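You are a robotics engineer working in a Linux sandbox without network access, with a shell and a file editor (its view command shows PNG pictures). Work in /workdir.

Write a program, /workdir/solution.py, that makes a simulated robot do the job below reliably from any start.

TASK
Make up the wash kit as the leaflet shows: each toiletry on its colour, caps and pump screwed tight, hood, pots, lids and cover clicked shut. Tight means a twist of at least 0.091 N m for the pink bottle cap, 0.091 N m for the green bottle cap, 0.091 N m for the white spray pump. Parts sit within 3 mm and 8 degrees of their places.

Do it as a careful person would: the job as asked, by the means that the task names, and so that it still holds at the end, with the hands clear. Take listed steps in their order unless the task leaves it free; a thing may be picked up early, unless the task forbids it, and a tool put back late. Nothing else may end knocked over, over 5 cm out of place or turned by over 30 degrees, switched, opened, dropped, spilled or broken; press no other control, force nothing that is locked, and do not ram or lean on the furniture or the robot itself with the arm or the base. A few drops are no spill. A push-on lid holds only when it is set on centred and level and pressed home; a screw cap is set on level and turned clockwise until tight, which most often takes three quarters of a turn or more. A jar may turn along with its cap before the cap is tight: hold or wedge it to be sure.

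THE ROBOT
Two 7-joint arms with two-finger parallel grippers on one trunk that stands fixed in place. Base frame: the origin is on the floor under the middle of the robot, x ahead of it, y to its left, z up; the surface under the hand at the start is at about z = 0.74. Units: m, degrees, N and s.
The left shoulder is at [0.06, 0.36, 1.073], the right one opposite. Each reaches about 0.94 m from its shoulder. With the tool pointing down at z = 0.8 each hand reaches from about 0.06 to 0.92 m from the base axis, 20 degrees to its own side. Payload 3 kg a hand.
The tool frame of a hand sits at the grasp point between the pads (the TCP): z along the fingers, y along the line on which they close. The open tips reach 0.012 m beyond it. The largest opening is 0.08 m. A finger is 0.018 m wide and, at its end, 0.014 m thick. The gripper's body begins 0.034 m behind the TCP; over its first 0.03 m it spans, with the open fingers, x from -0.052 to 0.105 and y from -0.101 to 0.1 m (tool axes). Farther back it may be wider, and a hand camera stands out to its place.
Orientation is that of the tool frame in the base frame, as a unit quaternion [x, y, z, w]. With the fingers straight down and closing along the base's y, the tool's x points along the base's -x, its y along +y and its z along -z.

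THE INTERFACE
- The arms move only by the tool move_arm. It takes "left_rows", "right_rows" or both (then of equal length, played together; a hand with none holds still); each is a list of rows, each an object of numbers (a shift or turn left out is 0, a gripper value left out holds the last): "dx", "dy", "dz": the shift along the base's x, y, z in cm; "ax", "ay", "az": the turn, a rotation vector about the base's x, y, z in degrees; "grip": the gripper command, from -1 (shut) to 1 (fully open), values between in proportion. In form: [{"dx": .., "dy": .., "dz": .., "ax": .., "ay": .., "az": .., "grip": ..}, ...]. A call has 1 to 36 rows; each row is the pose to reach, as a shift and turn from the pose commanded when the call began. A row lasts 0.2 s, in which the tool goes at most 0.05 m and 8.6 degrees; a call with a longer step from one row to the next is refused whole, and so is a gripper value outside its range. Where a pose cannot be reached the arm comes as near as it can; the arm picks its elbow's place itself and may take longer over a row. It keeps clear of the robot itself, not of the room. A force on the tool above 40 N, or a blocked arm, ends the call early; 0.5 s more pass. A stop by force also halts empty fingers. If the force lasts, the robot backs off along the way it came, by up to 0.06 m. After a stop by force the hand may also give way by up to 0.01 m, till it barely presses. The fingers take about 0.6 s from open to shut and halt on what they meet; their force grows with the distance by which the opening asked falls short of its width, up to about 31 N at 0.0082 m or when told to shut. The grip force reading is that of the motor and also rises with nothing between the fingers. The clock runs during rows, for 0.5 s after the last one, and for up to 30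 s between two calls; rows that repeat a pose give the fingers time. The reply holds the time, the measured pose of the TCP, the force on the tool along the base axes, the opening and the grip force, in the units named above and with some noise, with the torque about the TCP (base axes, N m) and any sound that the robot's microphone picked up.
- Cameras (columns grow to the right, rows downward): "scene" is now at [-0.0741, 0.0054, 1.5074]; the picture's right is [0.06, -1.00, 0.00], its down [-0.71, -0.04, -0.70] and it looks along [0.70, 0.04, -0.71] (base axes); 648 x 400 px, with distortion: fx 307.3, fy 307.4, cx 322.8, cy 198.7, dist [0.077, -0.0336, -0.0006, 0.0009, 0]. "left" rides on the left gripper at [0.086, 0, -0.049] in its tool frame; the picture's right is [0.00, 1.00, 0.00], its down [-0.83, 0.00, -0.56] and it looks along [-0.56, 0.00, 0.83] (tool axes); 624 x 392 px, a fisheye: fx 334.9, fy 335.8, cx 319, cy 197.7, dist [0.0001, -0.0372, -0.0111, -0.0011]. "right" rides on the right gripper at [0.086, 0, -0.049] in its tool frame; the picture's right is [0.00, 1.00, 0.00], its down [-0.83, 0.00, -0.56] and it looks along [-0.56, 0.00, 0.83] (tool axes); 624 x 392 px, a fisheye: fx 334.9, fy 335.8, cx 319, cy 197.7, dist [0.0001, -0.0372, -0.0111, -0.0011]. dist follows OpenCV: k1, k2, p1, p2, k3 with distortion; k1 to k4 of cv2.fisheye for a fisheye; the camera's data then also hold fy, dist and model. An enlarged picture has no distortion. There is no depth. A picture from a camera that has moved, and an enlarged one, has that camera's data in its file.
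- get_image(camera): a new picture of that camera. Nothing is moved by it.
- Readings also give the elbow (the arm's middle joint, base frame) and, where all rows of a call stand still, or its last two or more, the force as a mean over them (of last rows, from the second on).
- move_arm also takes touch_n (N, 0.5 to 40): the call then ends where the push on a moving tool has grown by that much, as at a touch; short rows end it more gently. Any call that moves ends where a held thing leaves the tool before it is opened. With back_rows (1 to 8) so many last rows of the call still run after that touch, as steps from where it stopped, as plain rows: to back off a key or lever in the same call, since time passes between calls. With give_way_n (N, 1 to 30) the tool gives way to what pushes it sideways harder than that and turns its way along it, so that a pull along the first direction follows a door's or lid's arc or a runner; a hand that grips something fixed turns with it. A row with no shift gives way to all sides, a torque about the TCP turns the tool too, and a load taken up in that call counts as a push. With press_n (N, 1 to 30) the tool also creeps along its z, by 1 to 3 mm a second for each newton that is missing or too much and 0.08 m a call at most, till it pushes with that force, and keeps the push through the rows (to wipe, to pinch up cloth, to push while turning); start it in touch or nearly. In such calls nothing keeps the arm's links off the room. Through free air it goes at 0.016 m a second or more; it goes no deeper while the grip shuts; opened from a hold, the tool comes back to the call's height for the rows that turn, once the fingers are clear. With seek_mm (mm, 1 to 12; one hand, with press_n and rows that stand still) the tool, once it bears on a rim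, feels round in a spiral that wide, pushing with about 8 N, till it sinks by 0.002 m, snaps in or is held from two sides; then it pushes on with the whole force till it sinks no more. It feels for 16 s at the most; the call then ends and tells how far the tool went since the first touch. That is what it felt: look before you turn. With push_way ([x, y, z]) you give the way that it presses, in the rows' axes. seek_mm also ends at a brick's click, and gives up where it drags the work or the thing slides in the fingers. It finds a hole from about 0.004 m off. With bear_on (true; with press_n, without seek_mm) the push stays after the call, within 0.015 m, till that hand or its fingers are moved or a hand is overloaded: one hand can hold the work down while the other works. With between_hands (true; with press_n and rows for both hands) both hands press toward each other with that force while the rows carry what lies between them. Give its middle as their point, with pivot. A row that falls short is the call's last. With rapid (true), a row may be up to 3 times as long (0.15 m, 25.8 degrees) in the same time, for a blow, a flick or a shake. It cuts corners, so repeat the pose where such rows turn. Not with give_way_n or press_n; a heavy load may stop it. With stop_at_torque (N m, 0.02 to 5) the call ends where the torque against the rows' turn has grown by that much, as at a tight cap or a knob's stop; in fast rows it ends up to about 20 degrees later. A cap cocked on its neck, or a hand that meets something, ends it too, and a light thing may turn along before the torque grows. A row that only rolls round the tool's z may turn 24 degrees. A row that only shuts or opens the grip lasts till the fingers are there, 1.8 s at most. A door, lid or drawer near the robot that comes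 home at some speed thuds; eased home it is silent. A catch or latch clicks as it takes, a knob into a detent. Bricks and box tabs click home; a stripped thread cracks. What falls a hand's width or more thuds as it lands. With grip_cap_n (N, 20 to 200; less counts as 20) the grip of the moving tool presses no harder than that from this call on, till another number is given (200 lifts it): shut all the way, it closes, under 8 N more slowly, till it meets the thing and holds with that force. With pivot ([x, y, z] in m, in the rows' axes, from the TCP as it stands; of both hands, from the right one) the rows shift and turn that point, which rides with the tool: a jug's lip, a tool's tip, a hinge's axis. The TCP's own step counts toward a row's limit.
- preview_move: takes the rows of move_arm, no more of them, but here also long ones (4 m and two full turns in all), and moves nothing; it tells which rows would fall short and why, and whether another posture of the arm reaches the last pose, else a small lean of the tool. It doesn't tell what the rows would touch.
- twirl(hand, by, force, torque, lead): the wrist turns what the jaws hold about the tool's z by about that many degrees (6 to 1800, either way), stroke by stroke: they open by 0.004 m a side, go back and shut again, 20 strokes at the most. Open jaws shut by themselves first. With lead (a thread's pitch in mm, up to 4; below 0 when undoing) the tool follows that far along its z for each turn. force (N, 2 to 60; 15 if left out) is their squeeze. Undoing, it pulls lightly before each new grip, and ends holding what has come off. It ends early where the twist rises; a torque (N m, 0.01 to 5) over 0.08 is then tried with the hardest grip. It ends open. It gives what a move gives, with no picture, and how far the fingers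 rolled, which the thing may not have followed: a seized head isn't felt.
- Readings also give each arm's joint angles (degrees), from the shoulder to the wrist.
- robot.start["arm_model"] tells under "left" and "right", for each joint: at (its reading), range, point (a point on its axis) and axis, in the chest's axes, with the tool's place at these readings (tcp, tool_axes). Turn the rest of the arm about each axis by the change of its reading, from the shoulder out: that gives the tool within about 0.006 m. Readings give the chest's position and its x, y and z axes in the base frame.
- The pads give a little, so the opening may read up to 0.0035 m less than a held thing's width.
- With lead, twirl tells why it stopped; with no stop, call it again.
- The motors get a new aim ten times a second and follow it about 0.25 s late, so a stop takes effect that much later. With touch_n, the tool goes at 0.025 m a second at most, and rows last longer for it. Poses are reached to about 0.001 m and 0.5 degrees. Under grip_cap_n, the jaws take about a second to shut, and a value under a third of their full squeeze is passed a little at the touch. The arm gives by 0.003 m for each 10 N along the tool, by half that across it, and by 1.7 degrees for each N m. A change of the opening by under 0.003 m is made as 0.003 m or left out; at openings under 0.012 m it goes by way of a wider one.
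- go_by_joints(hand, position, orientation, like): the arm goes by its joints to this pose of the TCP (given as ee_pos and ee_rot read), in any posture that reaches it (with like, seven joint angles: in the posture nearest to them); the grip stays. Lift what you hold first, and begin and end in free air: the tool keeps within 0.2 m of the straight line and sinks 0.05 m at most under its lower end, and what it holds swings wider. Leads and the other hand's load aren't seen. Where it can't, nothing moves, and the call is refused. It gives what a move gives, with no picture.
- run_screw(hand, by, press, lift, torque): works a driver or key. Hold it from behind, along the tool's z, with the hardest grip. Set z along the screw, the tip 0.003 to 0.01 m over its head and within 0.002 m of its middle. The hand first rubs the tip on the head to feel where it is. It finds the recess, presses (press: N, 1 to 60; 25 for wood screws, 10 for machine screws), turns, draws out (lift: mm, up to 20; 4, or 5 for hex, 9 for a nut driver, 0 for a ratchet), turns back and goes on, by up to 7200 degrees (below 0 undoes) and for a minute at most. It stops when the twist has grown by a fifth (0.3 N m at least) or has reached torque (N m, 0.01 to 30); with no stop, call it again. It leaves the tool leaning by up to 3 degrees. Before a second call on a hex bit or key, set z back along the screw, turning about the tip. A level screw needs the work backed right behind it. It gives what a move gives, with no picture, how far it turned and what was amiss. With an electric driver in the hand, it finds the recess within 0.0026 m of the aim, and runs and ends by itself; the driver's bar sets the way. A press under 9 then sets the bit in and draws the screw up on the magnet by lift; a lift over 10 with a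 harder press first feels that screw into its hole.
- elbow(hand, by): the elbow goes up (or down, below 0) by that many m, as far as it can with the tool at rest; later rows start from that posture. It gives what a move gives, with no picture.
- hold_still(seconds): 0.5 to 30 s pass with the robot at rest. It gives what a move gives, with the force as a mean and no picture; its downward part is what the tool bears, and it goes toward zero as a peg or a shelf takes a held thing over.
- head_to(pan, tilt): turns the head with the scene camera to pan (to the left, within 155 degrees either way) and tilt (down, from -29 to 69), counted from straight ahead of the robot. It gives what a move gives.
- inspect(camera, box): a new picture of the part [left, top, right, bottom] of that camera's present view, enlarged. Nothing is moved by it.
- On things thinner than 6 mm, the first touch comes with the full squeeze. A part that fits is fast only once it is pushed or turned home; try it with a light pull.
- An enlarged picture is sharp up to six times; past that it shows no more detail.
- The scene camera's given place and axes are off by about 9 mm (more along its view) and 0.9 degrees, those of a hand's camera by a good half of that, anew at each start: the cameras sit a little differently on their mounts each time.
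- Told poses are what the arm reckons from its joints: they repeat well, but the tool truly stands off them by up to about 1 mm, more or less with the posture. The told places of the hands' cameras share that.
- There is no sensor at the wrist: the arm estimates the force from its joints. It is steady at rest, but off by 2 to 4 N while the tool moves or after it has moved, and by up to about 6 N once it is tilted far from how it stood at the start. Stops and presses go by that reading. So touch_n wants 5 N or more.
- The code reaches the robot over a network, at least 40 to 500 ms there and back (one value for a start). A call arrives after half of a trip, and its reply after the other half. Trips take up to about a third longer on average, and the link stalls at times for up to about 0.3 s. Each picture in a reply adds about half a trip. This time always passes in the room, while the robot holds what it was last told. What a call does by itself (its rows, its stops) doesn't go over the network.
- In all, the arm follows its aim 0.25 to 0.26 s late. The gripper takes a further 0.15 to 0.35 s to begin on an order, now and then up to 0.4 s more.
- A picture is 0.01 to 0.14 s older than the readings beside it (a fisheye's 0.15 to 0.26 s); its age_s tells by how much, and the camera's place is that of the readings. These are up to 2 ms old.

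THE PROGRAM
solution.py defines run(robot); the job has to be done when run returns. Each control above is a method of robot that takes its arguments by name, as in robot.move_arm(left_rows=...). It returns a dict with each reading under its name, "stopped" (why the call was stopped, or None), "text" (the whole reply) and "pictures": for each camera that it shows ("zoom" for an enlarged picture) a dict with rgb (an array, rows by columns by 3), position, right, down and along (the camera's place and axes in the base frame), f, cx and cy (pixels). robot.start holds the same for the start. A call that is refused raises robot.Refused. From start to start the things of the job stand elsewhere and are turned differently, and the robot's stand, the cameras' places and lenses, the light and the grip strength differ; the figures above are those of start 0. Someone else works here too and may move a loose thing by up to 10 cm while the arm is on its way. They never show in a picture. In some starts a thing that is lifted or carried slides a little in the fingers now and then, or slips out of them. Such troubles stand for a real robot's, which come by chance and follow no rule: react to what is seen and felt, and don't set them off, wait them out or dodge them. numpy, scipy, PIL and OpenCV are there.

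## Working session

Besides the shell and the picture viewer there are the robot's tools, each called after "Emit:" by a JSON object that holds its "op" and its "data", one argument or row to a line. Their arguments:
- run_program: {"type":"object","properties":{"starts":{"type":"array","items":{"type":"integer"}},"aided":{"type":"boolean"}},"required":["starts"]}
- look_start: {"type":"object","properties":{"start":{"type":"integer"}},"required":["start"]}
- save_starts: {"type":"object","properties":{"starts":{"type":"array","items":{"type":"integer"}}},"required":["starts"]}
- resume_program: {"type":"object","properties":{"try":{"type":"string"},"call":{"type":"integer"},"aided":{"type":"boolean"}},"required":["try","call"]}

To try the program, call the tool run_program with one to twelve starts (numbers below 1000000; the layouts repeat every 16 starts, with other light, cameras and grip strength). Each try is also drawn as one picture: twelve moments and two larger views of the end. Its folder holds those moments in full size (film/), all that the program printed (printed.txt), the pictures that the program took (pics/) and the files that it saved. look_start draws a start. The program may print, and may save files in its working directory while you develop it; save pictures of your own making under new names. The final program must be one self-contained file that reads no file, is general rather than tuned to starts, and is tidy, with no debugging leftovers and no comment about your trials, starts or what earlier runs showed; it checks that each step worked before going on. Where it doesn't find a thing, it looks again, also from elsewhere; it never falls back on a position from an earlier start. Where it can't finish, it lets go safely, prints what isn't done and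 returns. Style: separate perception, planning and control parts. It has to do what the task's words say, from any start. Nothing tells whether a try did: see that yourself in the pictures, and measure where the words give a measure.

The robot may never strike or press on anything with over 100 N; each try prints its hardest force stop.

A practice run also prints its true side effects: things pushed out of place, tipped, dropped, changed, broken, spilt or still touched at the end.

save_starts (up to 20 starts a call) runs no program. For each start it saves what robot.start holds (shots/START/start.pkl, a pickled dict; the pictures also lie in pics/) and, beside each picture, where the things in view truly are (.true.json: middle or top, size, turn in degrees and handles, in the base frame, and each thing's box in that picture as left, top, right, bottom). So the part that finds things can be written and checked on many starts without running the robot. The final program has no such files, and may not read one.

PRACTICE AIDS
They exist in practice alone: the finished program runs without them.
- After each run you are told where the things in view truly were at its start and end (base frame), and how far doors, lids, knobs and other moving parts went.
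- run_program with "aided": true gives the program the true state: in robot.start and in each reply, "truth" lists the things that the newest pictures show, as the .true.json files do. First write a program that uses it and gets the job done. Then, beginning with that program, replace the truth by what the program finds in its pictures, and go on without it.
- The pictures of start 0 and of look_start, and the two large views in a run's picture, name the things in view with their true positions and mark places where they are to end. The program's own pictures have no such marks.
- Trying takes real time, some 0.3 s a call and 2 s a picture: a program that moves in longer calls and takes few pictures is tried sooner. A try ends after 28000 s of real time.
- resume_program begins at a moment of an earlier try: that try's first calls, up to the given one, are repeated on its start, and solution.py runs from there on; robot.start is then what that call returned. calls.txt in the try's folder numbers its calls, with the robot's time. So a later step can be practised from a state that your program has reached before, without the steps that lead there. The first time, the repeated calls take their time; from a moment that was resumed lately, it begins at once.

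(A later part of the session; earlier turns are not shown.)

```bash
cd /workdir; sed -n 331,620p src/3_planning.py
```

```text
               for hold in holds for k, spot in enumerate(hold.spots) for heading in hold.turns for pitch in hold.pitches]
    at_source, at_goal = obstacles.near(source[:3, 3], 330), obstacles.near(goal[:3, 3], 330)

    def cost(way):
        put = best_spin(reach, at_goal, raised(goal, way.hold.drop), period, way.grasp, way.hold.width + way.hold.release)
        if put[0] == np.inf:
            return np.inf
        take = best_spin(reach, at_source, source, period, way.grasp, way.hold.width + way.hold.play, goal @ upright(yaw=put[1]) @ way.grasp)
        way.spins = take[1], put[1]
        return take[0] + put[0] + (period > 0 and take[1] != put[1])

    return cheapest(options, cost, most)


def taking_cost(reach, obstacles, tool, opening):
    """The cost of coming down to a pose with the very tips of the fingers clear."""
    cost = reach.cost(tool)
    if cost == np.inf or obstacles.hand_gap(tool @ upright(z=TIP - FINGER[0, 5]), opening) < 0.3:
        return np.inf
    return cost + room_cost(obstacles.hand_gap(tool, opening, APPROACH), 4, 0.8) / 3


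def fallen_grasps(reach, obstacles, shape, pose):
    """Ways, each after its cost, to take a fallen thing with the fingers closing level and square to its axis."""
    sides = sorted(range(0, 360, shape.period or 10), key=lambda side: abs((pose @ upright(yaw=side))[2, 1]))
    sides = [90, 270] if shape is TUBE else range(0, 360, shape.period or 30) if abs(pose[2, 2]) > 0.95 else sides[:2]
    obstacles, ways = obstacles.near(pose[:3, 3], 330), []
    for side, (height, width), pitch, (x, z) in itertools.product(sides, FALLS[shape].waists, range(0, 360, 6), PAD_SPOTS):
        grasp = upright(z=height, yaw=side) @ make_pose(rotation=attitude(0, pitch)) @ upright(-x, 0, -z)
        if (pose @ grasp)[2, 2] < -0.4 and box_gaps(apply(inverse(grasp), shape.points[::5]), BODY).min() > 1.5:
            for play in (14, 6):
                cost = taking_cost(reach, obstacles, pose @ grasp, width + play) + (abs(x) + z) / 6 + (14 - play) / 3
                if cost < np.inf:
                    ways.append((cost, side, Transfer(Hold(width, (), play=play, squeeze=4.5), grasp, (0, 0))))
                    break
    return sorted(ways, key=lambda way: way[0])


def plan_righting(reach, obstacles, shape, pose, spots):
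    """Ways to turn a fallen thing onto its foot at one of some spots, or onto its side if it is upside down:
    (transfer, goal), best first. The hand turns about the line on which its fingers close."""
    def cost(option):
        way, lean, spot = option["way"], option["lean"], option["spot"]
        room, option["spin"] = best_spin(reach, obstacles, raised(spot, way.hold.drop), 0, lean @ way.grasp,
                                         way.hold.width + way.hold.release, pose @ way.grasp)
        return room

    fall, table, options = FALLS[shape], Obstacles(np.zeros((0, 3)), obstacles.table), []
    obstacles = obstacles.near(pose[:3, 3], 600)
    tilts, slack = ((0,), fall.steady) if tilt_of(pose) < 125 else ((fall.tilts[0], -fall.tilts[0]), 16)
    for least, side, way in fallen_grasps(reach, obstacles, shape, pose):
        for tilt, left in itertools.product(tilts, (0, 0.5, -0.5, 1, -1) if slack else (0,)):
            lean = resting(shape, turn("zy", (-side, tilt + left * slack)))
            tool = spots[0] @ lean @ way.grasp
            drop = max(0, 0.4 * fall.drop - table.hand_gap(tool @ upright(z=TIP - FINGER[0, 5]), 0))
            if drop < fall.drop and tool[2, 2] < -0.3:
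                dropping = replace(way, hold=replace(way.hold, drop=drop))
                options += [(least + 3 * abs(left) + 4 * drop / fall.drop + k, dict(way=dropping, lean=lean, spot=spot))
                            for k, spot in enumerate(spots)]
    best = cheapest(sorted(options, key=lambda option: option[0])[:300], cost, 6)
    return [(option["way"], option["spot"] @ upright(yaw=option["spin"]) @ option["lean"]) for _, option in best]


def plan_laying(reach, obstacles, shape, pose, spots, seats):
    """Ways to move a fallen thing, as it lies, to one of some spots from which it can be righted at one of some seats."""
    tilt, grasps = min(FALLS[shape].tilts, key=lambda tilt: abs(tilt - tilt_of(pose))), fallen_grasps(reach, obstacles, shape, pose)
    for spot, yaw in itertools.product(spots if grasps else [], (90, 135, 45, 180, -90, 0)):
        frame, near = upright(*spot[:3, 3], yaw * reach.sign), obstacles.near(spot[:3, 3], 330)
        goals = [(way, frame @ resting(shape, turn("zy", (flip - side, tilt)))) for _, side, way in grasps[:150] for flip in (0, 180)]
        ways = cheapest([(k / 30 + 4 * tilt_of(DOWN @ (goal @ way.grasp)[:3, :3]) / 45, (way, goal)) for k, (way, goal) in enumerate(goals)
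                         if (goal @ way.grasp)[2, 2] < -0.5],
                        lambda option: taking_cost(reach, near, option[1] @ option[0].grasp, option[0].hold.width + option[0].hold.release))
        for _, (way, goal) in ways:
            if Obstacles(near.points, -np.inf).gap(goal, shape.box) > 8 and plan_righting(reach, obstacles, shape, goal, seats):
                yield way, goal


def edge_grasps(reach, obstacles, shape, pose):
    """Ways, each after its cost, to pinch a divider that lies flat by its edges, towards one end."""
    obstacles, half_length = obstacles.near(pose[:3, 3], 380), shape.box[0, 1]
    for face, end, inset, heading, pitch, play in itertools.product((90, -90), (1, -1), (10, 20), (0, 180), (0, 12, -12), (14, 6)):
        grasp = make_pose((end * (half_length - inset), 0, shape.middle[2]), turn("x", face)) @ fingertips_at(np.array([0, 0, -1.6]), heading, pitch)
        if (pose @ grasp)[2, 2] < -0.5:
            cost = taking_cost(reach, obstacles, raised(pose @ grasp, 2), shape.height + play) + abs(pitch) / 4 + (14 - play) / 3
            if cost < np.inf:
                yield cost, Transfer(Hold(shape.height, (), play=play, squeeze=8, release=16), grasp, (0, 0))


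def plan_handover(giver, taker, obstacles, shape, pose, seat):
    """Ways for one hand to pinch a flat divider and to hold it out so that the other can take it to its seat:
    (the giver's transfer, the pose in which the hands meet, the taker's transfer), best first."""
    def cost(option):
        pinch, meeting, (_, way) = option
        hand = Obstacles(apply(pinch.grasp, np.vstack([BODY_POINTS, finger_points(shape.height + 16, 5)])), -np.inf)
        return room_cost(hand.hand_gap(way.grasp, way.hold.width + way.hold.play, APPROACH, 14), 14, 6)

    hold, at_seat, takes, options = HOLDS[shape][0], obstacles.near(seat[:3, 3], 330), [], []
    for spot, heading, pitch in itertools.product(hold.spots, (0, 180), (0, 15, -15, 25, -25)):
        grasp = fingertips_at(np.array(spot), heading, pitch)
        put, spin = best_spin(taker, at_seat, seat, 180, grasp, hold.width + hold.release)
        takes.append((put + abs(pitch) / 15 + abs(spot[0]) / 15, Transfer(hold, grasp, (0, spin))))
    for (least, pinch), yaw, lean in itertools.product(edge_grasps(giver, obstacles, shape, pose), (0, 20, -20, 180, 160, 200), (45, -45)):
        meeting = upright(*MEETING, yaw) @ make_pose(rotation=turn("x", lean))
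        if meeting[1, 2] * taker.sign > 0 and (meeting @ pinch.grasp)[2, 2] < -0.5:
            least += giver.cost(meeting @ pinch.grasp) + abs(wrap(yaw, 180)) / 40
            options += [(least + take[0] + taker.cost(meeting @ take[1].grasp), (pinch, meeting, take)) for take in takes]
    return [(pinch, meeting, way) for _, (pinch, meeting, (_, way)) in cheapest(options, cost, 12)]


def way_in(shape, goal, entry):
    """The poses through which a thing goes down to a seat. A divider enters one end first, and is leaned on that end."""
    if shape not in DIVIDERS:
        return [raised(goal, entry + 3)]
    steps = ((-1.7, -5, -16), (-1.7, 5, -6), (0.7, 5.5, -5), (1, 6.5, 6.5), (0.3, 9, 9))
    return [goal @ twist((shift, 0, entry - (first + last) / 2, 0, np.degrees((first - last) / 2 / shape.box[0, 1]), 0))
            for shift, first, last in steps]


def plan_push(reach, obstacles, top, opening):
    """The tool's poses, best first, at which its fingertips bear on a point."""
    options = []
    for heading, pitch in itertools.product(range(0, 360, 15), (0, 15, -15, 25, -25, 35, -35, 45, -45)):
        axes = attitude(heading, pitch)
        tool = make_pose(top - axes @ (FINGER_HALF * np.sign(pitch), 0, TIP), axes)
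        options.append((reach.cost(tool) + abs(pitch) / 15 + abs(wrap(heading - reach.bearing(top))) / 200, tool))
    obstacles = obstacles.near(top, 330)
    return [tool for _, tool in cheapest(options, lambda tool: room_cost(obstacles.hand_gap(tool, opening, (-3, 12, 25, 40, 60))), 8)]


BEARINGS = np.array([np.cos(np.radians(np.arange(0, 360, 2))), np.sin(np.radians(np.arange(0, 360, 2)))])
TABLE_TOP = (rectangle(0, 200, 590, (730, 0))[:, :2] @ BEARINGS).max(axis=0)
HAND_ROOM = 100.0


def footprint(shape, *poses):
    """How far a thing, swept through poses, reaches along each bearing."""
    return np.max([(apply(pose, shape.points)[:, :2] @ BEARINGS).max(axis=0) for pose in poses], axis=0)


def floor_gap(first, second):
    """The distance between footprints; below 0 where they overlap."""
    return (-first - np.roll(second, BEARINGS.shape[1] // 2, axis=-1)).max(axis=-1)


def free_spots(reach, shape, pose, footprints, most=10):
    """Poses on the table, well apart, at which a thing stands clear of all others; those that are near and roomy come first."""
    grid = np.array(list(itertools.product(range(550, 860, 10), reach.sign * np.arange(-160, 560, 10))), float)
    shifts, stretch = grid - pose[:2, 3], np.maximum(np.linalg.norm(grid - reach.shoulder[:2], axis=1) - 700, 0)
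    prints = footprint(shape, pose) + shifts @ BEARINGS
    gaps = np.min([floor_gap(prints, other) for other in footprints], axis=0) * ((prints - TABLE_TOP).max(axis=1) < 0)
    costs = np.linalg.norm(shifts, axis=1) - 3 * np.minimum(gaps, 80) + 4 * stretch
    chosen = []
    for k in np.argsort(costs):
        if len(chosen) < most and gaps[k] > 12 and stretch[k] < 90 and all(np.linalg.norm(shifts[k] - other) > 35 for other in chosen):
            chosen.append(shifts[k])
    return [upright(*shift) @ pose for shift in chosen]


def rack_goal(reach, rack, leaflet):
    """Where the rack has to be drawn for the long divider, its farthest, to be in reach and clear of the leaflet."""
    for pull in range(0, 150, 5):
        goal = rack @ upright(y=-pull)
        tool = goal @ fingertips_at(apply(BOARDS["rack"]["long divider"], (0, 0, 8)), 0, 0)
        if reach.posture(tool)[0] < 706 and leaflet.hand_gap(tool, 20) > 7:
            break
    return goal


def case_goal(reaches, case, fixed, loose, reserved):
    """A pose near the case's own at which both hands reach all of it, with few things in the way."""
    def strain(pose):
        spans = [reach.posture(fingertips_at(apply(pose, (*CELLS[cell], 70)), 0, 0))[0]
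                 for reach, cell in zip(reaches, ("blue", "pink"))]
        return sum(12 * ramp(span, 675, 715) ** 2 + 100 * (span > 708) for span in spans) + (wrap(yaw_of(pose) + 90) / 15) ** 2

    def hindrance(pose):
        swept = footprint(CASE, case, pose)
        if min(floor_gap(footprint(CASE, pose), other) for other in fixed + [reserved]) < 12:
            return np.inf
        return (sum(np.inf for other in fixed if floor_gap(swept, other) < 3)
                + sum(2 for other in loose if floor_gap(swept, other) < 8))

    options = [(strain(case) - 2, case)]
    for x, y, yaw in itertools.product(range(630, 720, 10), range(-45, 46, 15), range(-104, -75, 7)):
        pose = upright(x, y, case[2, 3], yaw)
        options.append((strain(pose) + offset(pose, case) / 60 + abs(wrap(yaw - yaw_of(case))) / 40, pose))
    best = cheapest(options, hindrance)
    return best[0][1] if best else case


FALLEN = "fallen"  # the base of a part that lies anyhow


class World:
    """Where the things are, and which sits on which."""

    def __init__(self):
        self.poses, self.bases, self.scenery = {}, {}, np.zeros((0, 3))

    def is_packed(self, name):
        return name in FITTINGS and self.bases.get(name) == FITTINGS[name].base

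    def has_fallen(self, name):
        return self.bases.get(name) == FALLEN

    def is_lying(self, name):
        return self.has_fallen(name) and tilt_of(self.poses[name]) > 12

    def loose(self):
        """The parts that stand on the table by themselves."""
        return [name for name in FITTINGS if not self.bases.get(name)]

    def free_standing(self):
        """The things that can be moved by themselves; a board shows by a part on it."""
        return ["case", *self.loose(), *(part for board in BOARDS for part in self.riders(board)[-1:])]

    def foot(self, name):
        """The lowest part of the stack that a part belongs to."""
        return self.foot(self.bases[name]) if self.bases.get(name) in FITTINGS else name

    def riders(self, name):
        return [rider for part, base in self.bases.items() if base == name for rider in (part, *self.riders(part))]

    def stack(self, name):
        return [self.foot(name), *self.riders(self.foot(name))]

    def put(self, name, pose):
        """Moves a thing, with all that is fixed to it or sits on it. The soap does not turn its holder with it."""
        if name == "soap" and self.is_packed(name):
            pose = upright(*pose[:3, 3], yaw_of(self.poses[name]))
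        change = pose @ inverse(self.poses.setdefault(name, pose))
        for part in self.stack(name):
            self.poses[part] = righted(change @ self.poses[part])

    def height(self, name):
        """How far above the table a thing stands."""
        if self.is_packed(name):
            return self.height(self.bases[name]) + FITTINGS[name].seat[2, 3]
        return BOARDS[self.bases[name]][name][2, 3] if self.bases.get(name) in BOARDS else 0.0

    def standing(self, name, table):
        pose = self.poses[name]
        return upright(*pose[:2, 3], table + self.height(name), yaw_of(pose))

    def seat(self, name):
        """Where a part belongs, as its base stands now."""
        base = FITTINGS[name].base
        yaw = yaw_of(self.poses[base if SHAPES[base].period else "case"])
        if base != "case" and SHAPES[base].period:
            yaw = yaw_of(self.poses["case"]) + wrap(yaw - yaw_of(self.poses["case"]), SHAPES[base].period)
        return upright(*self.poses[base][:3, 3], yaw) @ FITTINGS[name].seat

    def aim(self, name):
        """Where a part is let down. The soap lid has to pass its cell's rim too, so it goes halfway to that cell's middle."""
        seat = self.seat(name)
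        if name != "soap lid":
            return seat
        cell = self.seat("soap holder")
        return upright(*(seat + cell)[:2, 3] / 2, seat[2, 3], yaw_of(seat + cell))

    def place_of(self, name, pose, table):
        """The pose and base that go with a part that is seen after a fall."""
        fitting, level = FITTINGS[name], tilt_of(pose) < 12
        if level and (fitting.base == "case" or self.is_packed(fitting.base)):
            seat, period = self.seat(name), SHAPES[name].period
            askew = wrap(yaw_of(pose) - yaw_of(seat), period) if period and name != "tube" else 0
            if offset(pose, seat) < 6 and abs(askew) < 12 and pose[2, 3] - seat[2, 3] < fitting.rest + 6:
                return (righted(pose) if fitting.base == "case" and not fitting.rest else seat), fitting.base
        if tilt_of(pose) < 6 and pose[2, 3] - table < 2.5:
            return righted(pose, SHAPES[name].middle[2]), None
        return pose, FALLEN

    def is_taken(self, place, *without):
        """Whether a place lies within a part."""
        return any(box_gaps(apply(inverse(self.poses[name]), place[None]), SHAPES[name].box)[0] < 0
                   for name in FITTINGS if name in self.poses and name not in without)

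    def cloud(self, *without):
        return np.vstack([self.scenery] + [apply(pose, SHAPES[name].points) for name, pose in self.poses.items() if name not in without])

    def footprints(self, *without):
        return {name: footprint(SHAPES[name], pose) for name, pose in self.poses.items() if name not in without}
```

```bash
cd /workdir; sed -n 1,380p src/4_control.py
```

```text
# ======================================================================================
# Control
# ======================================================================================

DEAD_BAND = np.array([0.65, 0.65, 0.65, 0.3, 0.3, 0.3])
GIVE, DRIFT = 0.62, 0.11  # mm for each newton of downward push: upward, and away from the shoulder


@dataclass
class Grasp:
    """What a hand holds. taken, pose: the thing in the tool's frame, at first and now; source: where it stood."""
    name: str
    hold: Hold
    source: np.ndarray
    width: float
    taken: np.ndarray
    pose: np.ndarray
    first_look: np.ndarray = None


class Arm:
    """One arm with its gripper and camera. centre: where along the tool's y the fingers truly meet."""

    def __init__(self, robot, side):
        self.robot, self.side = robot, side
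        self.reach = Reach(1 if side == "left" else -1)
        self.grasp, self.clicked = None, False
        self.read(robot.start)
        self.camera = Camera(robot.start["pictures"][side], self.pose)
        self.aim, self.table, self.centres = self.pose, NOMINAL_TABLE, []

    @property
    def centre(self):
        return float(np.median(self.centres or [0]))

    def centred(self, grasp):
        return grasp @ upright(y=-self.centre)

    def read(self, reply):
        def value(name):
            return np.array(reply[f"{self.side}_{name}"], float)

        self.pose = make_pose(1000 * value("ee_pos"), Rotation.from_quat(value("ee_rot")).as_matrix())
        self.width, self.squeeze = 1000 * float(value("gripper_width")), float(value("gripper_force"))
        self.force, self.reply, self.stopped = value("wrist_force"), reply, reply["stopped"]
        self.clicked |= any(sound in reply["text"] for sound in ("click", "snap"))

    def reckon(self, aim):
        """Keeps track of the commanded pose, which the arm follows within a dead band."""
        gap = 0.9 * np.clip(np.r_[(aim - self.pose)[:3, 3], turn_between(self.pose, aim)], -DEAD_BAND, DEAD_BAND)
        self.aim = make_pose(self.pose[:3, 3] + gap[:3], twist(gap)[:3, :3] @ self.pose[:3, :3])

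    def rows(self, poses):
        """Poses as shifts and turns from the commanded one. A turn counts on past half a circle."""
        rows, last = [], np.zeros(3)
        for pose in poses:
            turned = turn_between(self.aim, pose)
            last = turned * (1 - 360 / np.linalg.norm(turned)) if np.linalg.norm(turned - last) > 180 else turned
            rows.append(dict(zip(("dx", "dy", "dz", "ax", "ay", "az"), map(float, (*(pose - self.aim)[:3, 3] / 10, *last)))))
        return rows

    def play(self, poses, opening=None, wait=0, **options):
        rows = self.rows(poses)
        if opening is not None:
            rows[wait]["grip"] = float(np.clip(opening / 40 - 1, -1, 1))
        self.read(self.robot.move_arm(**{f"{self.side}_rows": rows}, **options))
        self.reckon(poses[-1])
        if any("out of reach" in key for key in self.reply):
            raise Trouble(f"the {self.side} hand fell short")
        if self.grasp and opening is None and "left the tool" in str(self.stopped):
            raise Missing(self.grasp.name)

    def can_reach(self, *tools):
        """Asks the arm whether it can come down to poses, one after the other."""
        corners = [raised(tool, lift) for tool in tools for lift in (80, 0, 80)]
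        poses = [pose for start, end in zip([self.aim] + corners, corners)
                 for pose in self.reach.between(start, end, np.linspace(0, 1, 2 + int(self.reach.sweep(start, end)[1] / 60))[1:])]
        reply = self.robot.preview_move(**{f"{self.side}_rows": self.rows(poses)})
        return not any("fall short" in key for key in reply)

    def move(self, *corners, speed=200.0, opening=None):
        """Goes through poses in eased lines, in free air; a list of poses is a curve. The fingers move from the first pose on."""
        poses, wait, start = [], None, self.aim
        for corner in corners:
            line = [start] + (corner if isinstance(corner, list) else [corner])
            poses, start = poses + self.reach.paced(line, speed) + line[-1:] * bool(self.grasp), line[-1]
            wait = len(poses) if wait is None else wait
        poses.append(start)
        for first in range(0, len(poses), 36):
            self.play(poses[first:first + 36], opening if first <= wait < first + 36 else None, wait - first)
            if self.stopped:
                raise Trouble(f"the {self.side} hand was stopped: {self.stopped}")

    def settle(self, pose, within=0.35, aside=3.0):
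        """Comes up to a pose afresh until the dead band leaves the tool close to it."""
        for attempt in range(5):
            if offset(self.pose, pose) < within:
                break
            self.play([upright(*aside * turn("z", 45 + 90 * attempt)[:2, 0], 3) @ pose, pose, pose])

    def feel(self, *corners, speed=12.0, force=6.0):
        """Goes slowly through poses, or until it touches. Tells whether it touched."""
        poses = []
        for start, end in zip((self.aim,) + corners, corners):
            count = int(np.clip(np.ceil(distance(start, end) / speed * 5), 2, 36 // len(corners)))
            poses += self.reach.between(start, end, np.linspace(0, 1, count + 1)[1:])
        self.play(poses, touch_n=force)
        return bool(self.stopped)

    def grip(self, opening):
        self.play([self.aim], opening)

    def bear(self, poses, force, **options):
        """Goes through poses, whatever their height, while it pushes down."""
        inward = -DRIFT * force * turn("z", self.reach.bearing(self.pose[:3, 3]))[:2, 0]
        poses = [upright(*inward, self.aim[2, 3] - pose[2, 3]) @ pose for pose in poses]
        self.play(poses, press_n=force, push_way=[0, 0, -1], **options)
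        if not self.stopped:
            self.aim = raised(poses[-1], self.pose[2, 3] - GIVE * self.force[2] - poses[-1][2, 3])

    def ease(self, pose):
        """Takes the push off again."""
        self.bear([pose] * 6, 4)
        self.play([raised(pose, self.pose[2, 3] - pose[2, 3])])

    def look(self, points):
        """An enlarged picture that holds the points."""
        reply = self.robot.inspect(camera=self.side, box=self.camera.box_round(self.pose, points))
        return View(reply["pictures"]["zoom"], self.camera)

    def in_view(self):
        """Points on what the hand itself brings into its camera's view."""
        held = [apply(self.grasp.pose, SHAPES[self.grasp.name].points)] if self.grasp else []
        return apply(self.pose, np.vstack([finger_points(self.width)] + held))


class Crew:
    """The two arms, which take turns over the table."""

    def __init__(self, robot, world):
        self.arms = self.left, self.right = Arm(robot, "left"), Arm(robot, "right")
        self.world, self.busy = world, self.left

    def obstacles(self, arm, *without):
        return Obstacles(self.world.cloud(*without), arm.table)

    def use(self, arm):
        """Makes way for an arm by parking the other."""
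        if self.busy is not arm:
            self.park(self.busy)
        self.busy = arm
        return arm

    def arm_for(self, y):
        return self.use(self.left if y > 0 else self.right)

    def park(self, arm):
        self.fly(arm, make_pose((470, 420 * arm.reach.sign, 1000), DOWN))

    def travel(self, arm, goal, opening=None, doubt=0.0):
        """Moves a hand round all that is known. doubt: how much lower than it seems its load may hang."""
        if arm.grasp:
            load = apply(upright(z=doubt) @ arm.grasp.pose, SHAPES[arm.grasp.name].points)
            arm.move(*plan_carry(arm.reach, self.obstacles(arm, arm.grasp.name), arm.aim, goal, arm.width, load), speed=120)
        else:
            arm.move(*plan_way(arm.reach, self.obstacles(arm), arm.aim, goal, max(arm.width, opening or 0)), opening=opening)

    def fly(self, arm, goal):
        """Moves to a high pose, above all that may stand on the table."""
        height = max(arm.aim[2, 3], goal[2, 3])
        arm.move(raised(arm.aim, height - arm.aim[2, 3]), raised(goal, height - goal[2, 3]), goal)


SEARCH_ORDER = ("cover", "pink bottle", "green bottle", "blue bottle", "rack", "stand", "tube", "orange pot", "purple pot",
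                "pot lid", "soap holder", "soap lid", "soap", "pink cap", "green cap", "hood")
OVERVIEWS = ((950, 280, 0, 38), (810, 290, 0, 30), (640, 370, 0, 25), (620, 130, 0, 25), (730, 0, -20, 34))  # x, y, heading, slant
FURTHER_VIEWS = ((760, 110, -70, 25), (590, 130, 70, 20), (600, 420, -70, 20), (780, 400, 50, 28))
CALIBRATION = ((70, 40, 260, 0), (20, 48, 290, 0), (0, 34, 340, 130), (0, 34, 340, -130),  # swing, slant, span, aside
               (-40, 25, 240, 0), (-85, 42, 270, 0), (-130, 25, 250, 0), (-175, 10, 260, 0))
SURE = 0.55
GRIPPED, SLIDING, STILL = (1, 1, 0.25, 0.1, 0.5, 0.3), (0.15, 0.3, 4, 0.2, 2, 0.5), (0.02,) * 6


def surroundings(points, margin):
    """The corners of an upright prism that holds the points with a margin."""
    low, high = points.min(axis=0), points.max(axis=0)
    around = np.vstack([points[:, :2] + margin * way for way in BEARINGS.T[::15]])
    around = cv2.convexHull(around.astype(np.float32))[:, 0]
    return np.vstack([np.c_[around, np.full(len(around), z)] for z in (low[2], high[2] + margin / 2)])


class Lookout:
    """Takes the hands' cameras to where they see things, and keeps the world up to date."""

    def __init__(self, crew):
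        self.crew, self.world = crew, crew.world

    def overview(self, arm, x, y, heading, slant, half_width=150):
        patch = rectangle(arm.table + 20, 150, half_width, (x, y))
        self.crew.fly(arm, plan_look(arm.reach, Obstacles(np.zeros((0, 3)), arm.table + 115), patch, heading, slant, 380))
        return arm.look(patch)

    def calibration_views(self, arm, case):
        high = Obstacles(np.zeros((0, 3)), arm.table + 115)
        corners, views = apply(case, CASE.corners), []
        for swing, slant, span, aside in CALIBRATION:
            heading = arm.reach.bearing(case[:3, 3]) + swing * arm.reach.sign
            self.crew.fly(arm, plan_look(arm.reach, high, corners + aside * attitude(heading)[:, 1], heading, slant, span))
            views.append(arm.look(surroundings(corners, 18)))
        return views

    def calibrate(self, arm, views, slack):
        """Calibrates an arm's camera on views of the case. Gives the case's pose if the views agree on it."""
        for first in (True, False):
            sightings = [(view, detect_case(view, arm.table, 15 if first else 1)) for view in views]
            sightings = [(view, s) for view, s in sightings if s and s.support > 0.75]
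            if len(sightings) < 5:
                return None
            case, error = calibrate(arm.camera, sightings, arm.table, slack)
            note("calibrated", arm.side, len(sightings), case, error, max(offset(s.pose, case) for _, s in sightings), arm.camera.mount_error[:3, 3], arm.camera.focus)
            if max(offset(s.pose, case) for _, s in sightings) > (40 if first else 4):
                return None
            arm.table = case[2, 3]
        return case

    def first_views(self, arm):
        """Views of an arm's half of the table and, after them, views all round the case that calibrate its camera."""
        sign = self.crew.use(arm).reach.sign
        for spots in (OVERVIEWS, OVERVIEWS + FURTHER_VIEWS, FURTHER_VIEWS + OVERVIEWS):
            wide = [self.overview(arm, x, y * sign, heading * sign, slant) for x, y, heading, slant in spots]
            seen = next(filter(None, (detect_case(view, arm.table, 15) for view in wide[::-1])), None)
            close = self.calibration_views(arm, seen.pose) if seen else []
            case = self.calibrate(arm, wide + close, 3)
            if case is not None:
                self.world.put("case", case)
                return wide, close
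            arm.camera.mount_error, arm.camera.focus, arm.table = np.eye(4), 1.0, NOMINAL_TABLE
        raise Trouble("the case is not seen well enough")

    def on_table(self, views, name, level):
        """The ways in which views may show a part standing on the table: (sighting, poses, bases)."""
        shape, clutter, taken = SHAPES[name], self.world.cloud("cover", name), self.world.footprints(name).values()
        places = [pose for pose in candidates(views, shape, level) if all(floor_gap(footprint(shape, pose), other) > -3 for other in taken)]
        return [(s, {name: righted(s.pose)}, {name: None}) for s in (confirm(views, shape, pose, clutter) for pose in places[:6])]

    def on_board(self, views, board, level, name):
        """The ways in which views may show a board with the parts that are still on it, and with the one named."""
        known = self.world.poses.get(board)
        slots = {part: slot for part, slot in BOARDS[board].items() if self.world.bases.get(part, board) == board or part == name}
        clutter, options = self.world.cloud("cover", board, *slots), []
        for pose in board_candidates(views, slots, level, [] if known is None else [yaw_of(known)]):
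            if known is None or abs(wrap(yaw_of(pose) - yaw_of(known))) < 90 and offset(pose, known) < 130:
                sightings = {part: confirm(views, SHAPES[part], pose @ slot, clutter) for part, slot in slots.items()}
                supports = [sighting.support for sighting in sightings.values()]
                options.append((Sighting(pose, (np.mean(supports) + min(supports)) / 2),
                                {board: pose, **{part: righted(s.pose) for part, s in sightings.items()}}, dict.fromkeys(slots, board)))
        return options

    def after_fall(self, views, name, level):
        """The ways in which views may show a part that has fallen, maybe onto its own seat."""
        world, shape, options = self.world, SHAPES[name], []
        guesses = [raised(world.seat(name), FITTINGS[name].rest), world.poses[name]]
        for sighting in detect_fallen(views, shape, level, world.cloud("cover", name), guesses):
            pose, base = world.place_of(name, sighting.pose, level)
            if base == FITTINGS[name].base or not world.is_taken(apply(pose, shape.middle), name):
                options.append((sighting, {name: pose}, {name: base}))
        return options

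    def adopt(self, options, name, least=0.6):
        """Notes the best of the ways in which a thing may show, if it is borne out, and gives its sighting."""
        options = [option for option in options if option[0].support > least]
        for option in sorted(options, key=lambda option: -option[0].merit)[:4]:
            note("    option", option[0].support, option[0].merit, option[0].pose, tilt_of(option[0].pose), option[2].get(name))
        if options:
            sighting, poses, bases = max(options, key=lambda option: option[0].merit)
            note("  identified", name, poses.get(name), sighting.support, bases.get(name), name=name, pose=poses.get(name) @ upright(z=SHAPES[name].height / 2))
            self.world.poses |= poses
            self.world.bases |= bases
            return sighting

    def identify(self, views, name, level):
        """Looks in views for a board, or for a part: first where such a part stands, then wherever it may have fallen."""
        board = next((board for board in BOARDS if name in (board, *BOARDS[board])), None)
        options = self.on_board(views, board, level, name) if board else []
        if name in FITTINGS and SHAPES[name] is not PUMP:
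            options += self.on_table(views, name, level)
        if name in FITTINGS and name in self.world.poses and len(views) > 1:
            options += self.after_fall(views, name, level)
        return self.adopt(options, name)

    def examine(self, arm, name):
        """Looks closely from three sides how a part lies, and gives its sighting if it is there."""
        views = [self.view_of(arm, [name], swing) for swing in (-55, 0, 55)]
        for view in views:
            note("  examine", name, view=view)
        on_board = self.world.bases[name] in BOARDS and confirm(views, SHAPES[name], self.world.poses[name], self.world.cloud("cover", name))
        if on_board and on_board.support > 0.8:
            return on_board
        return self.adopt(self.after_fall(views, name, arm.table), name, SURE)

    def identify_case(self, view, level):
        sighting = detect_case(view, level, filled=[colour for colour, name in IN_CELLS.items() if self.world.is_packed(name)])
        if sighting and sighting.support > 0.5:
            self.world.put("case", sighting.pose)
            return True

    def survey(self):
        """Finds all things, and calibrates each camera on the case and on a touch of the table."""
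        wide, close = {}, {}
        for arm in self.crew.arms[::-1]:
            wide[arm], close[arm] = self.first_views(arm)
        views, level = sum(wide.values(), []), np.mean([arm.table for arm in self.crew.arms])
        self.world.scenery = leaflet_points(views, level)
        for name in [name for name in SEARCH_ORDER if not self.identify(views, name, level)]:
            self.search(name)
        for arm in self.crew.arms:
            self.touch_table(self.crew.use(arm))
            self.calibrate(arm, wide[arm] + close[arm], 0)

    def touch_table(self, arm):
        """Feels the table's height at a bare spot. If the fingers meet something else there, it looks what has been moved."""
        for _ in range(3):
            spots = free_spots(arm.reach, SOAP, upright(640, 100 * arm.reach.sign, arm.table), self.world.footprints().values())
            tools = (tool for spot in spots for tool in plan_push(arm.reach, self.crew.obstacles(arm), spot[:3, 3] + (0, 0, 5), 0))
            tool = next(tools, None)
            if tool is None:
                return
            self.crew.travel(self.crew.use(arm), raised(tool, 115), 0)
            if not arm.feel(tool, speed=25, force=8) or arm.pose[2, 3] - tool[2, 3] < 3:
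                arm.feel(raised(tool, -11), speed=8)
            level = apply(arm.pose, [(x, 0, TIP) for x in (-FINGER_HALF, FINGER_HALF)])[:, 2].min()
            note("touched", arm.side, level, arm.table, tool)
            if abs(level - arm.table) < 4:
                arm.table = level
                return
            self.look_over(arm, tool, tool)

    def search(self, name):
        """Looks for a thing round where it was last seen, then all over the table from several sides."""
        last = self.world.poses.get(name)
        spots = [] if last is None else [(*last[:2, 3], heading, 22) for heading in (0, 70, -70)]
        for sign in (1, -1) if last is None or last[1, 3] > 0 else (-1, 1):
            spots += [(x, y * sign, heading * sign, slant) for x, y, heading, slant in FURTHER_VIEWS + OVERVIEWS]
        views = []
        for x, y, heading, slant in spots:
            arm = self.crew.arm_for(y or 1)
            views = [view for view in views[-2:] if view.camera is arm.camera] + [self.overview(arm, x, y, heading, slant)]
            note("  search", name, view=views[-1])
            if self.identify_case(views[-1], arm.table) if name == "case" else self.identify(views, name, arm.table):
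                if last is None or name not in FITTINGS or self.examine(self.crew.arm_for(self.world.poses[name][1, 3]), name):
                    return
        raise Trouble(f"the {name} is nowhere to be seen")

    def look_over(self, arm, start, end):
        """Makes sure that nothing near a way has been moved, and finds whatever has."""
        world, view = self.world, self.overview(arm, *(start + end)[:2, 3] / 2, 0, 12, offset(start, end) / 2 + 110)
        hand, moved = arm.in_view(), []
        note("  look over", view=view)
        for name in world.free_standing():
            shape, pose, clutter = SHAPES[name], world.poses[name], np.vstack([world.cloud("cover", name), hand])
            if showing([view], shape, pose, clutter, 0.9):
                note("    still", name, confirm([view], shape, pose, clutter).support)
                if confirm([view], shape, pose, clutter).support < 0.5:
                    note("  MOVED", name)
                    moved.append(name)
        for name in moved:
            self.search(name)

    def view_of(self, arm, names, swing=0.0, slant=CAMERA_SLANT):
        """A close view of things, in which the first is hidden least."""
        corners = [apply(self.world.poses[name], SHAPES[name].corners) for name in names]
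        whole = np.vstack(corners)
        span = max(150, 1.1 * np.linalg.norm(np.ptp(whole, axis=0)))
        in_case = names[0] == "case" or self.world.is_packed(names[0])
        heading = swing + (yaw_of(self.world.poses["case"]) + 90 if in_case else arm.reach.bearing(whole.mean(axis=0)))
        screens = self.crew.obstacles(arm, "case", *self.world.stack(names[0]))
        self.crew.travel(arm, plan_look(arm.reach, self.crew.obstacles(arm), whole, heading, slant, span, screens, corners[0]))
        return arm.look(surroundings(whole, 14))

    def sight(self, arm, view, name, shift=10.0, span=5.0):
```

```bash
cd /workdir; sed -n 381,740p src/4_control.py
```

```text
        """Fits a thing near its known pose, and notes the pose if the picture bears it out."""
        shape, guess = SHAPES[name], self.world.standing(name, arm.table)
        hidden_by = [self.world.cloud("cover", *[name] * (name != "case"), *[arm.grasp.name] if arm.grasp else []), arm.in_view()]
        sighting = fit_shape([view], shape, guess, standing(shape, shift), span, np.vstack(hidden_by))
        if offset(sighting.pose, guess) > span / 2:
            sighting = fit_shape([view], shape, righted(sighting.pose, shape.middle[2]), standing(shape, shift), span, np.vstack(hidden_by))
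        note("  saw", name, sighting.pose, sighting.support, "moved", (sighting.pose - guess)[:3, 3], wrap(yaw_of(sighting.pose) - yaw_of(guess)),
             view=view, sighting=sighting, name=name, pose=sighting.pose)
        if sighting.support > SURE:
            self.world.put(name, righted(sighting.pose, shape.middle[2]))
        return sighting

    def measure(self, arm, *names):
        """Finds the exact poses of things that stand together, from close by."""
        if self.world.has_fallen(names[0]):
            if not self.examine(arm, names[0]):
                raise Missing(names[0])
            return self.view_of(arm, names)
        for swing in (0, 60, -60):
            view = self.view_of(arm, names, swing)
            lost = [name for name in names[::-1] if self.sight(arm, view, name).support <= SURE]
            if not lost:
                return view
        raise Missing(lost[0])

    def lie_of(self, arm, name):
        """How a lid lies that has been let go above its seat."""
        for swing in (0, 60, -60):
            view = self.view_of(arm, [name], swing, 15)
            clutter = np.vstack([self.world.cloud("cover", *self.world.stack(name)), arm.in_view()])
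            sighting = Sighting(raised(self.world.seat(name), 5), 0)
            for span in (7, 3):
                sighting = fit_shape([view], SHAPES[name], sighting.pose, (5, 5, 5, 3, 3, 8), span, clutter)
            note("  lies", name, sighting.support, inverse(self.world.seat(name)) @ sighting.pose, tilt_of(sighting.pose), view=view, sighting=sighting)
            if sighting.support > SURE:
                return sighting.pose
        raise Missing(name)

    def read_label(self, arm, name, view):
        """Finds which way a bottle faces, from more sides if need be."""
        for swing in (-100, 100, 180, None):
            pose = self.world.poses[name]
            yaw = label_yaw(view, pose, np.vstack([self.world.cloud(*self.world.stack(name)), arm.in_view()]))
            note("  label", name, yaw, name=name, pose=None if yaw is None else upright(*pose[:3, 3], yaw))
            if yaw is not None:
                return self.world.put(name, upright(*pose[:3, 3], yaw))
            if swing is not None:
                view = self.view_of(arm, [name], swing)

    def glance(self, arm, name, about=None):
        """Makes sure, from where the hand is, that a thing has not been moved."""
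        if self.world.has_fallen(name):
            return
        points = apply(self.world.poses[name], SHAPES[name].corners) if about is None else rectangle(about[2], 45, 45, about)
        sighting = self.sight(arm, arm.look(surroundings(points, 10)), name, 0.7, 3)
        if sighting.edges and sighting.support < (0.3 if arm.grasp else SURE):
            raise Missing(name)

    def watch_hold(self, arm):
        """Looks at what the hand holds: how it sits when it has just been taken, and later whether it has slid."""
        grasp, shape = arm.grasp, SHAPES[arm.grasp.name]
        view = arm.look(surroundings(apply(arm.pose @ grasp.taken, shape.corners), 10))
        tool = view.told @ inverse(arm.camera.told_mount)
        fingers, pads = apply(tool, finger_points(max(arm.width, 12))), upright(*apply(tool, (0, 0, TIP / 2)), heading_of(tool))
        if grasp.first_look is None:
            clutter = np.vstack([fingers, self.world.cloud(grasp.name, "cover")])
            sighting = fit_shape([view], shape, tool @ grasp.taken, GRIPPED, 3, clutter, pads)
            note("  in hand", grasp.name, sighting.support, *change_in_hand(shape, grasp.taken, inverse(tool) @ sighting.pose), view=view, sighting=sighting)
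            if sighting.support > SURE:
                grasp.taken = grasp.pose = inverse(tool) @ sighting.pose
                arm.centres.append(apply(grasp.taken, shape.middle)[1])
            grasp.first_look = inverse(tool) @ fit_shape([view], shape, tool @ grasp.taken, SLIDING, 2, fingers, pads).pose
            note(arm=arm, held=grasp.name, first=True)
            return
        still, slid = (fit_shape([view], shape, tool @ grasp.first_look, sigma, span, fingers, pads) for sigma, span in ((STILL, 0.5), (SLIDING, 7)))
        shift, tip = change_in_hand(shape, grasp.first_look, inverse(tool) @ slid.pose)
        note(arm=arm, held=grasp.name)
        note("  carried", grasp.name, still.support, slid.support, shift, tip, view=view, sighting=slid)
        if slid.support > max(0.45, still.support + 0.15) and np.linalg.norm(shift) > 1.5 and shape not in DIVIDERS:
            note("  SLID")
            grasp.pose = inverse(tool) @ slid.pose @ inverse(grasp.first_look) @ grasp.taken


def change_in_hand(shape, before, after):
    """How far the middle of a thing has shifted, and how it has turned."""
    return apply(after, shape.middle) - apply(before, shape.middle), turn_between(before, after)


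STROKE, SCREW_TWIST, THREAD, TURN_PER_MM, ASKEW = 240, 0.2, 5.5, 130, 3.0
PUSHES = (8, 14, 19, 23, 27, 30)
NUDGES = ((0, 0), (0, 0), (1.2, 0), (-1.2, 0), (0, 1.2), (0, -1.2))


class Handler:
    """Takes, carries, fits and fastens things."""

    def __init__(self, crew, lookout):
        self.crew, self.lookout, self.world = crew, lookout, crew.world

    def transfers(self, arm, name, goal, holds, symmetry, along=(), most=1):
        obstacles = self.crew.obstacles(arm, *self.world.stack(name), *along)
        return plan_transfers(arm.reach, obstacles, self.world.poses[name], goal, symmetry, holds, most)

    def agreed(self, arm, name, goal, holds, symmetry, along):
        """The best transfer that the arm itself agrees to, if there is one."""
        for cost, way in self.transfers(arm, name, goal, holds, symmetry, along, 6):
            take, put = (pose @ upright(yaw=spin) @ way.grasp for pose, spin in zip((self.world.poses[name], goal), way.spins))
            if arm.can_reach(take, put):
                note("  plan", name, arm.side, cost, "take", angles_of(take), "put", angles_of(put), "at", way.grasp[:3, 3], "drop", way.hold.drop)
                return way

    def unhindered(self, name, ends, plan):
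        """What a plan comes to. Where there is none, it finds the fewest loose parts without which there would be."""
        way = plan([])
        if way:
            return way
        gaps = {part: min(offset(self.world.poses[part], end) for end in ends) for part in self.world.loose() if part != name}
        parts = sorted((part for part in gaps if gaps[part] < 260), key=gaps.get)
        if not plan(parts):
            raise Blocked(name)
        for part in parts[::-1]:
            if plan([other for other in parts if other != part]):
                parts.remove(part)
        raise Blocked(name, parts, [end[:2, 3] @ BEARINGS + HAND_ROOM for end in ends])

    def choose(self, arm, name, goal, holds, symmetry, along=()):
        return self.unhindered(name, (self.world.poses[name], goal), lambda parts: self.agreed(arm, name, goal, holds, symmetry, [*along, *parts]))

    def take(self, arm, name, way, mark=None):
        """Comes down on a thing and closes the fingers on it. mark: what shows where it is, if not itself."""
        def source():
            return self.world.poses[name] @ upright(yaw=way.spins[0])

        self.crew.travel(arm, raised(source() @ arm.centred(way.grasp), 25), way.hold.width + way.hold.play)
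        self.lookout.glance(arm, mark or name)
        arm.move(raised(source() @ arm.centred(way.grasp), 12), speed=100)
        self.close_on(arm, name, way, source())

    def close_on(self, arm, name, way, source):
        """Feels the last of the way to a thing, closes the fingers, and notes how it sits in them."""
        hold, grasp = way.hold, arm.centred(way.grasp)
        tool = source @ grasp
        if arm.feel(tool, speed=25, force=8) and arm.feel(tool, force=8) and distance(arm.pose, tool) > 2.5:
            note("  met", (arm.pose - tool)[:3, 3], arm=arm)
            raise Trouble(f"the fingers met something beside the {name}")
        error = apply(inverse(tool), arm.pose[:3, 3])
        arm.grip(hold.width - hold.squeeze)
        note("  took", name, "error", error, arm.squeeze, arm=arm)
        if not hold.width - 3.5 < arm.width < hold.width + 2.5 or arm.squeeze < 4:
            arm.grip(hold.width + hold.play)
            raise Trouble(f"the fingers did not close on the {name}")
        in_hand = upright(-error[0], 0, -error[2]) @ inverse(grasp)
        arm.grasp = Grasp(name, hold, source, arm.width, in_hand, in_hand)

    def let_go(self, arm):
        hold, arm.grasp = arm.grasp.hold, None
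        arm.grip(max(hold.width + hold.release, arm.width + 4))

    def nearest_arms(self, name):
        return sorted(self.crew.arms, key=lambda arm: -arm.reach.sign * self.world.poses[name][1, 3])

    def turning(self, name, without):
        """A way to turn a fallen part towards upright, or else to lay it where that can be done: (arm, transfer, goal)."""
        world, shape, pose = self.world, SHAPES[name], self.world.poses[name]
        for direct, arm in itertools.product((True, False), self.nearest_arms(name)):
            obstacles = self.crew.obstacles(arm, name, *without)
            spots = free_spots(arm.reach, shape, world.standing(name, arm.table), world.footprints(name).values(), 5)
            seats = [world.seat(name)] if shape is PUMP else spots
            for way, goal in (plan_righting(arm.reach, obstacles, shape, pose, seats) if direct
                              else plan_laying(arm.reach, obstacles, shape, pose, spots, seats)):
                if arm.can_reach(pose @ way.grasp, raised(goal, way.hold.drop) @ way.grasp):
                    note("  righting" if direct else "  laying", name, arm.side, "take", angles_of(pose @ way.grasp), "put", angles_of(goal @ way.grasp), "tilts", tilt_of(pose), tilt_of(goal), way.grasp[:3, 3], goal, way.hold.drop)
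                    return arm, way, goal

    def turn_over(self, name):
        """Brings a fallen part a step nearer to standing. The pump cannot stand, so it goes into its bottle."""
        if SHAPES[name] is PUMP:
            self.lookout.measure(self.crew.busy, FITTINGS[name].base)
        arm, way, goal = self.unhindered(name, [self.world.poses[name]], lambda parts: self.turning(name, parts))
        entry, rest = (FITTINGS[name].entry, FITTINGS[name].rest) if SHAPES[name] is PUMP and tilt_of(goal) < 1 else (0, 2)
        self.take(self.crew.use(arm), name, way)
        self.carry(arm, goal, entry + way.hold.drop)
        self.lower(arm, goal, max(entry, way.hold.drop), rest, way.hold.drop)
        self.let_go(arm)
        self.world.poses[name] = goal

    def passing(self, name, without):
        """A way to pass a divider that lies flat from hand to hand: (giver, pinch, meeting, taker, transfer)."""
        shape, pose, seat = SHAPES[name], self.world.poses[name], self.world.seat(name)
        for giver, taker in itertools.permutations(self.nearest_arms(name)):
            for pinch, meeting, way in plan_handover(giver.reach, taker.reach, self.crew.obstacles(giver, name, *without), shape, pose, seat):
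                if (giver.can_reach(pose @ pinch.grasp, meeting @ pinch.grasp)
                        and taker.can_reach(meeting @ way.grasp, seat @ upright(yaw=way.spins[1]) @ way.grasp)):
                    note("  passing", giver.side, "pinch", angles_of(pose @ pinch.grasp), angles_of(meeting @ pinch.grasp), pinch.grasp[:3, 3],
                         "taker", angles_of(meeting @ way.grasp), way.grasp[:3, 3], way.spins)
                    return giver, pinch, meeting, taker, way

    def hand_over(self, name):
        """Picks up a divider that lies flat by its edges, and takes it by its faces with the other hand. Gives that arm and its transfer."""
        giver, pinch, meeting, taker, way = self.unhindered(name, [self.world.poses[name]], lambda parts: self.passing(name, parts))
        self.take(self.crew.use(giver), name, pinch)
        self.crew.travel(giver, meeting @ inverse(giver.grasp.pose))
        held = giver.pose @ giver.grasp.pose
        far, near = (held @ upright(z=back) @ taker.centred(way.grasp) for back in (200, 20))
        try:
            self.crew.fly(taker, far)
            taker.move(far, near, speed=60, opening=way.hold.width + way.hold.play + 6)
            self.close_on(taker, name, way, held)
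            self.let_go(giver)
            spots = free_spots(taker.reach, SHAPES[name], upright(*MEETING[:2], taker.table, 90), self.world.footprints(name).values())
            taker.grasp.source, self.crew.busy = spots[0], taker
        finally:
            empty = giver if self.crew.busy is taker else taker
            empty.move(empty.aim @ upright(z=-150), speed=60)
            self.crew.park(empty)
        return taker, way

    def drag(self, arm, name, goal, holds, along=()):
        """Slides a thing over the table."""
        self.take(arm, name, self.choose(arm, name, goal, holds, 360, along))
        tool = goal @ inverse(arm.grasp.pose)
        arm.move(raised(tool, arm.aim[2, 3] - tool[2, 3]), speed=50)
        self.let_go(arm)

    def shift(self, arm, name, step, spin):
        """Lifts a packed stack by one of its parts, just off the floor, and sets it down moved and turned by so much."""
        def goal():
            return upright(*step) @ self.world.poses[name] @ upright(yaw=spin)

        holds = [replace(hold, turns=hold.turns if SHAPES[name].period else ANY_TURN) for hold in HOLDS[SHAPES[name]]]
        self.take(arm, name, self.choose(arm, name, goal(), holds, 360))
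        tool = goal() @ inverse(arm.grasp.pose)
        arm.move(raised(arm.aim, 2), raised(tool, 2), speed=60)
        arm.settle(raised(tool, 2), 0.45, 0)
        arm.feel(raised(tool, -0.5))
        note("  shifted", (arm.pose - tool)[:3, 3], arm=arm)
        self.world.put(name, goal())
        self.let_go(arm)

    def carry(self, arm, goal, entry):
        """Brings what has just been taken over a pose."""
        self.lookout.watch_hold(arm)
        self.crew.travel(arm, raised(goal, entry + 20) @ inverse(arm.grasp.pose))
        self.lookout.watch_hold(arm)

    def lower(self, arm, goal, entry, rest=0.0, drop=0.0):
        """Lowers what is held to a pose. Where it lands on an edge, it tries again a little to each side."""
        arm.clicked = False
        for nudge in NUDGES:
            aimed = upright(*nudge) @ goal
            tool = aimed @ inverse(arm.grasp.pose)
            path = [pose @ inverse(arm.grasp.pose) for pose in way_in(SHAPES[arm.grasp.name], aimed, entry)]
            arm.move(path[0], speed=80)
            arm.settle(path[0])
            note("  over", (arm.pose - path[0])[:3, 3], turn_between(path[0], arm.pose))
            arm.feel(*path[1:], raised(tool, drop or -3))
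            note("  lowered", (arm.pose - tool)[:3, 3], turn_between(tool, arm.pose), arm=arm)
            if arm.pose[2, 3] - tool[2, 3] > max(rest, drop) + 1.5:
                arm.feel(raised(tool, drop)) if drop else arm.bear([tool] * 6, 9)
                note("  urged", (arm.pose - tool)[:3, 3], arm=arm)
            if arm.pose[2, 3] - tool[2, 3] < max(rest, drop) + 2:
                return tool
            arm.move(raised(arm.pose, 4), speed=40)
        raise Trouble(f"the {arm.grasp.name} does not go in")

    def push(self, arm, tool, forces):
        """Pushes down ever harder, until something clicks."""
        for force in forces:
            if not arm.clicked:
                arm.bear([tool] * 6, force)
                note("  pressed", force, (arm.pose - tool)[:3, 3], arm=arm)
        arm.ease(tool)

    def rub(self, arm, start, end, radius):
        """Draws a lid that lies askew along under a light push, and then round in a spiral, so that it drops into place."""
        arm.bear([start] * 2 + arm.reach.between(start, end, np.linspace(0, 1, 8)), 5)
        if arm.pose[2, 3] - end[2, 3] > 1:
            circles = [radius * min(1, 3 * s, 6 - 6 * s) * turn("z", 900 * s)[:2, 0] for s in np.linspace(0, 1, 34)]
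            arm.bear([upright(*shift) @ end for shift in circles] + [end] * 2, 5)
        note("  rubbed", (arm.pose - end)[:3, 3], arm=arm)

    def press_home(self, arm, name, lying, opening, forces):
        """Presses on the top of a part with the fingertips. Tells whether it clicked."""
        seat, top, arm.clicked = self.world.seat(name), upright(z=SHAPES[name].height), False
        askew = wrap(yaw_of(lying) - yaw_of(seat), SHAPES[name].period) if SHAPES[name].period else 0
        start = upright(*(lying @ top)[:3, 3], yaw_of(seat) + askew)
        for tool in plan_push(arm.reach, self.crew.obstacles(arm, *self.world.stack(name)), (seat @ top)[:3, 3], opening):
            if arm.can_reach(tool):
                note("  push", angles_of(tool))
                home = arm.centred(tool)
                tool = start @ inverse(seat @ top) @ home
                self.crew.travel(arm, raised(tool, 18), opening)
                arm.feel(raised(tool, home[2, 3] - tool[2, 3] - 2))
                note("  touched", (arm.pose - home)[:3, 3], arm=arm)
                for radius in (0, 2.5, 4):
                    if radius:
                        self.rub(arm, tool, home, radius)
                        tool = home
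                    if arm.pose[2, 3] - home[2, 3] < ASKEW:
                        self.push(arm, tool, forces)
                    if arm.clicked or arm.pose[2, 3] - home[2, 3] < (0.5 if forces is PUSHES else 1.5):
                        return arm.clicked
                arm.ease(tool)
                raise Trouble(f"the {name} does not go home")
        raise Trouble(f"there is no way to press the {name}")

    def screw(self, arm, goal, turned=0.0):
        """Turns what is held clockwise under a push that keeps the bottle still, until the twist rises twice running."""
        height = inverse(arm.grasp.taken)[2, 3]
        axis = apply(arm.grasp.taken, (0, 0, height))

        def tool(heading):
            return make_pose(goal[:3, 3] + (0, 0, height), attitude(heading)) @ upright(*-axis)

        middle = arm.reach.bearing(goal[:3, 3]) - 45 * arm.reach.sign
        heading, stops = arm.reach.unwound(arm.pose)[0], 0
        straight = arm.grasp.pose is arm.grasp.taken
        while stops < (2 if turned > 620 else 4) and turned < 1200:
            if heading < middle - STROKE / 2 + 30 or not straight:
                arm.ease(tool(heading) if straight else arm.pose)
                arm.grip(arm.grasp.hold.width + 9)
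                level = raised(tool(heading), max(0, THREAD - turned / TURN_PER_MM))
                arm.move(level)
                heading, straight = middle + STROKE / 2, True
                arm.move(raised(tool(heading), level[2, 3] - tool(heading)[2, 3]))
                arm.grip(0)
            push = 20 if turned < 900 else 30
            arm.bear([tool(heading)] * 4, push)
            arm.bear([tool(h) for h in np.arange(heading - 7, middle - STROKE / 2, -7)], push, stop_at_torque=SCREW_TWIST)
            advance = heading - arm.reach.unwound(arm.pose)[0]
            stops = bool(arm.stopped) * (1 + stops * (advance < 25))
            heading, turned = heading - advance, turned + advance
            note("  turned", turned, stops, (arm.pose - tool(heading))[:3, 3], arm=arm)
        above = arm.pose[2, 3] - tool(heading)[2, 3]
        arm.ease(tool(heading))
        if above > 2.5:
            raise Trouble(f"the {arm.grasp.name} does not screw down")

    def put_back(self, arm):
        """Returns what the hand holds to where it was taken from, unless it is in the kit already."""
        if self.world.is_packed(arm.grasp.name):
            arm.ease(arm.pose)
            return self.let_go(arm)
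        tool = arm.grasp.source @ inverse(arm.grasp.pose)
        if offset(arm.pose, tool) > 8:
            over = raised(tool, 80 if SHAPES[arm.grasp.name] is PUMP else 35)
            self.crew.travel(arm, over, doubt=30)
            arm.settle(over)
        arm.feel(raised(tool, -2), speed=20)
        if SHAPES[arm.grasp.name] in DIVIDERS:
            arm.bear([tool] * 6, 10)
            arm.ease(tool)
        if self.world.has_fallen(arm.grasp.name):
            self.world.poses[arm.grasp.name] = arm.grasp.source
        self.let_go(arm)
```

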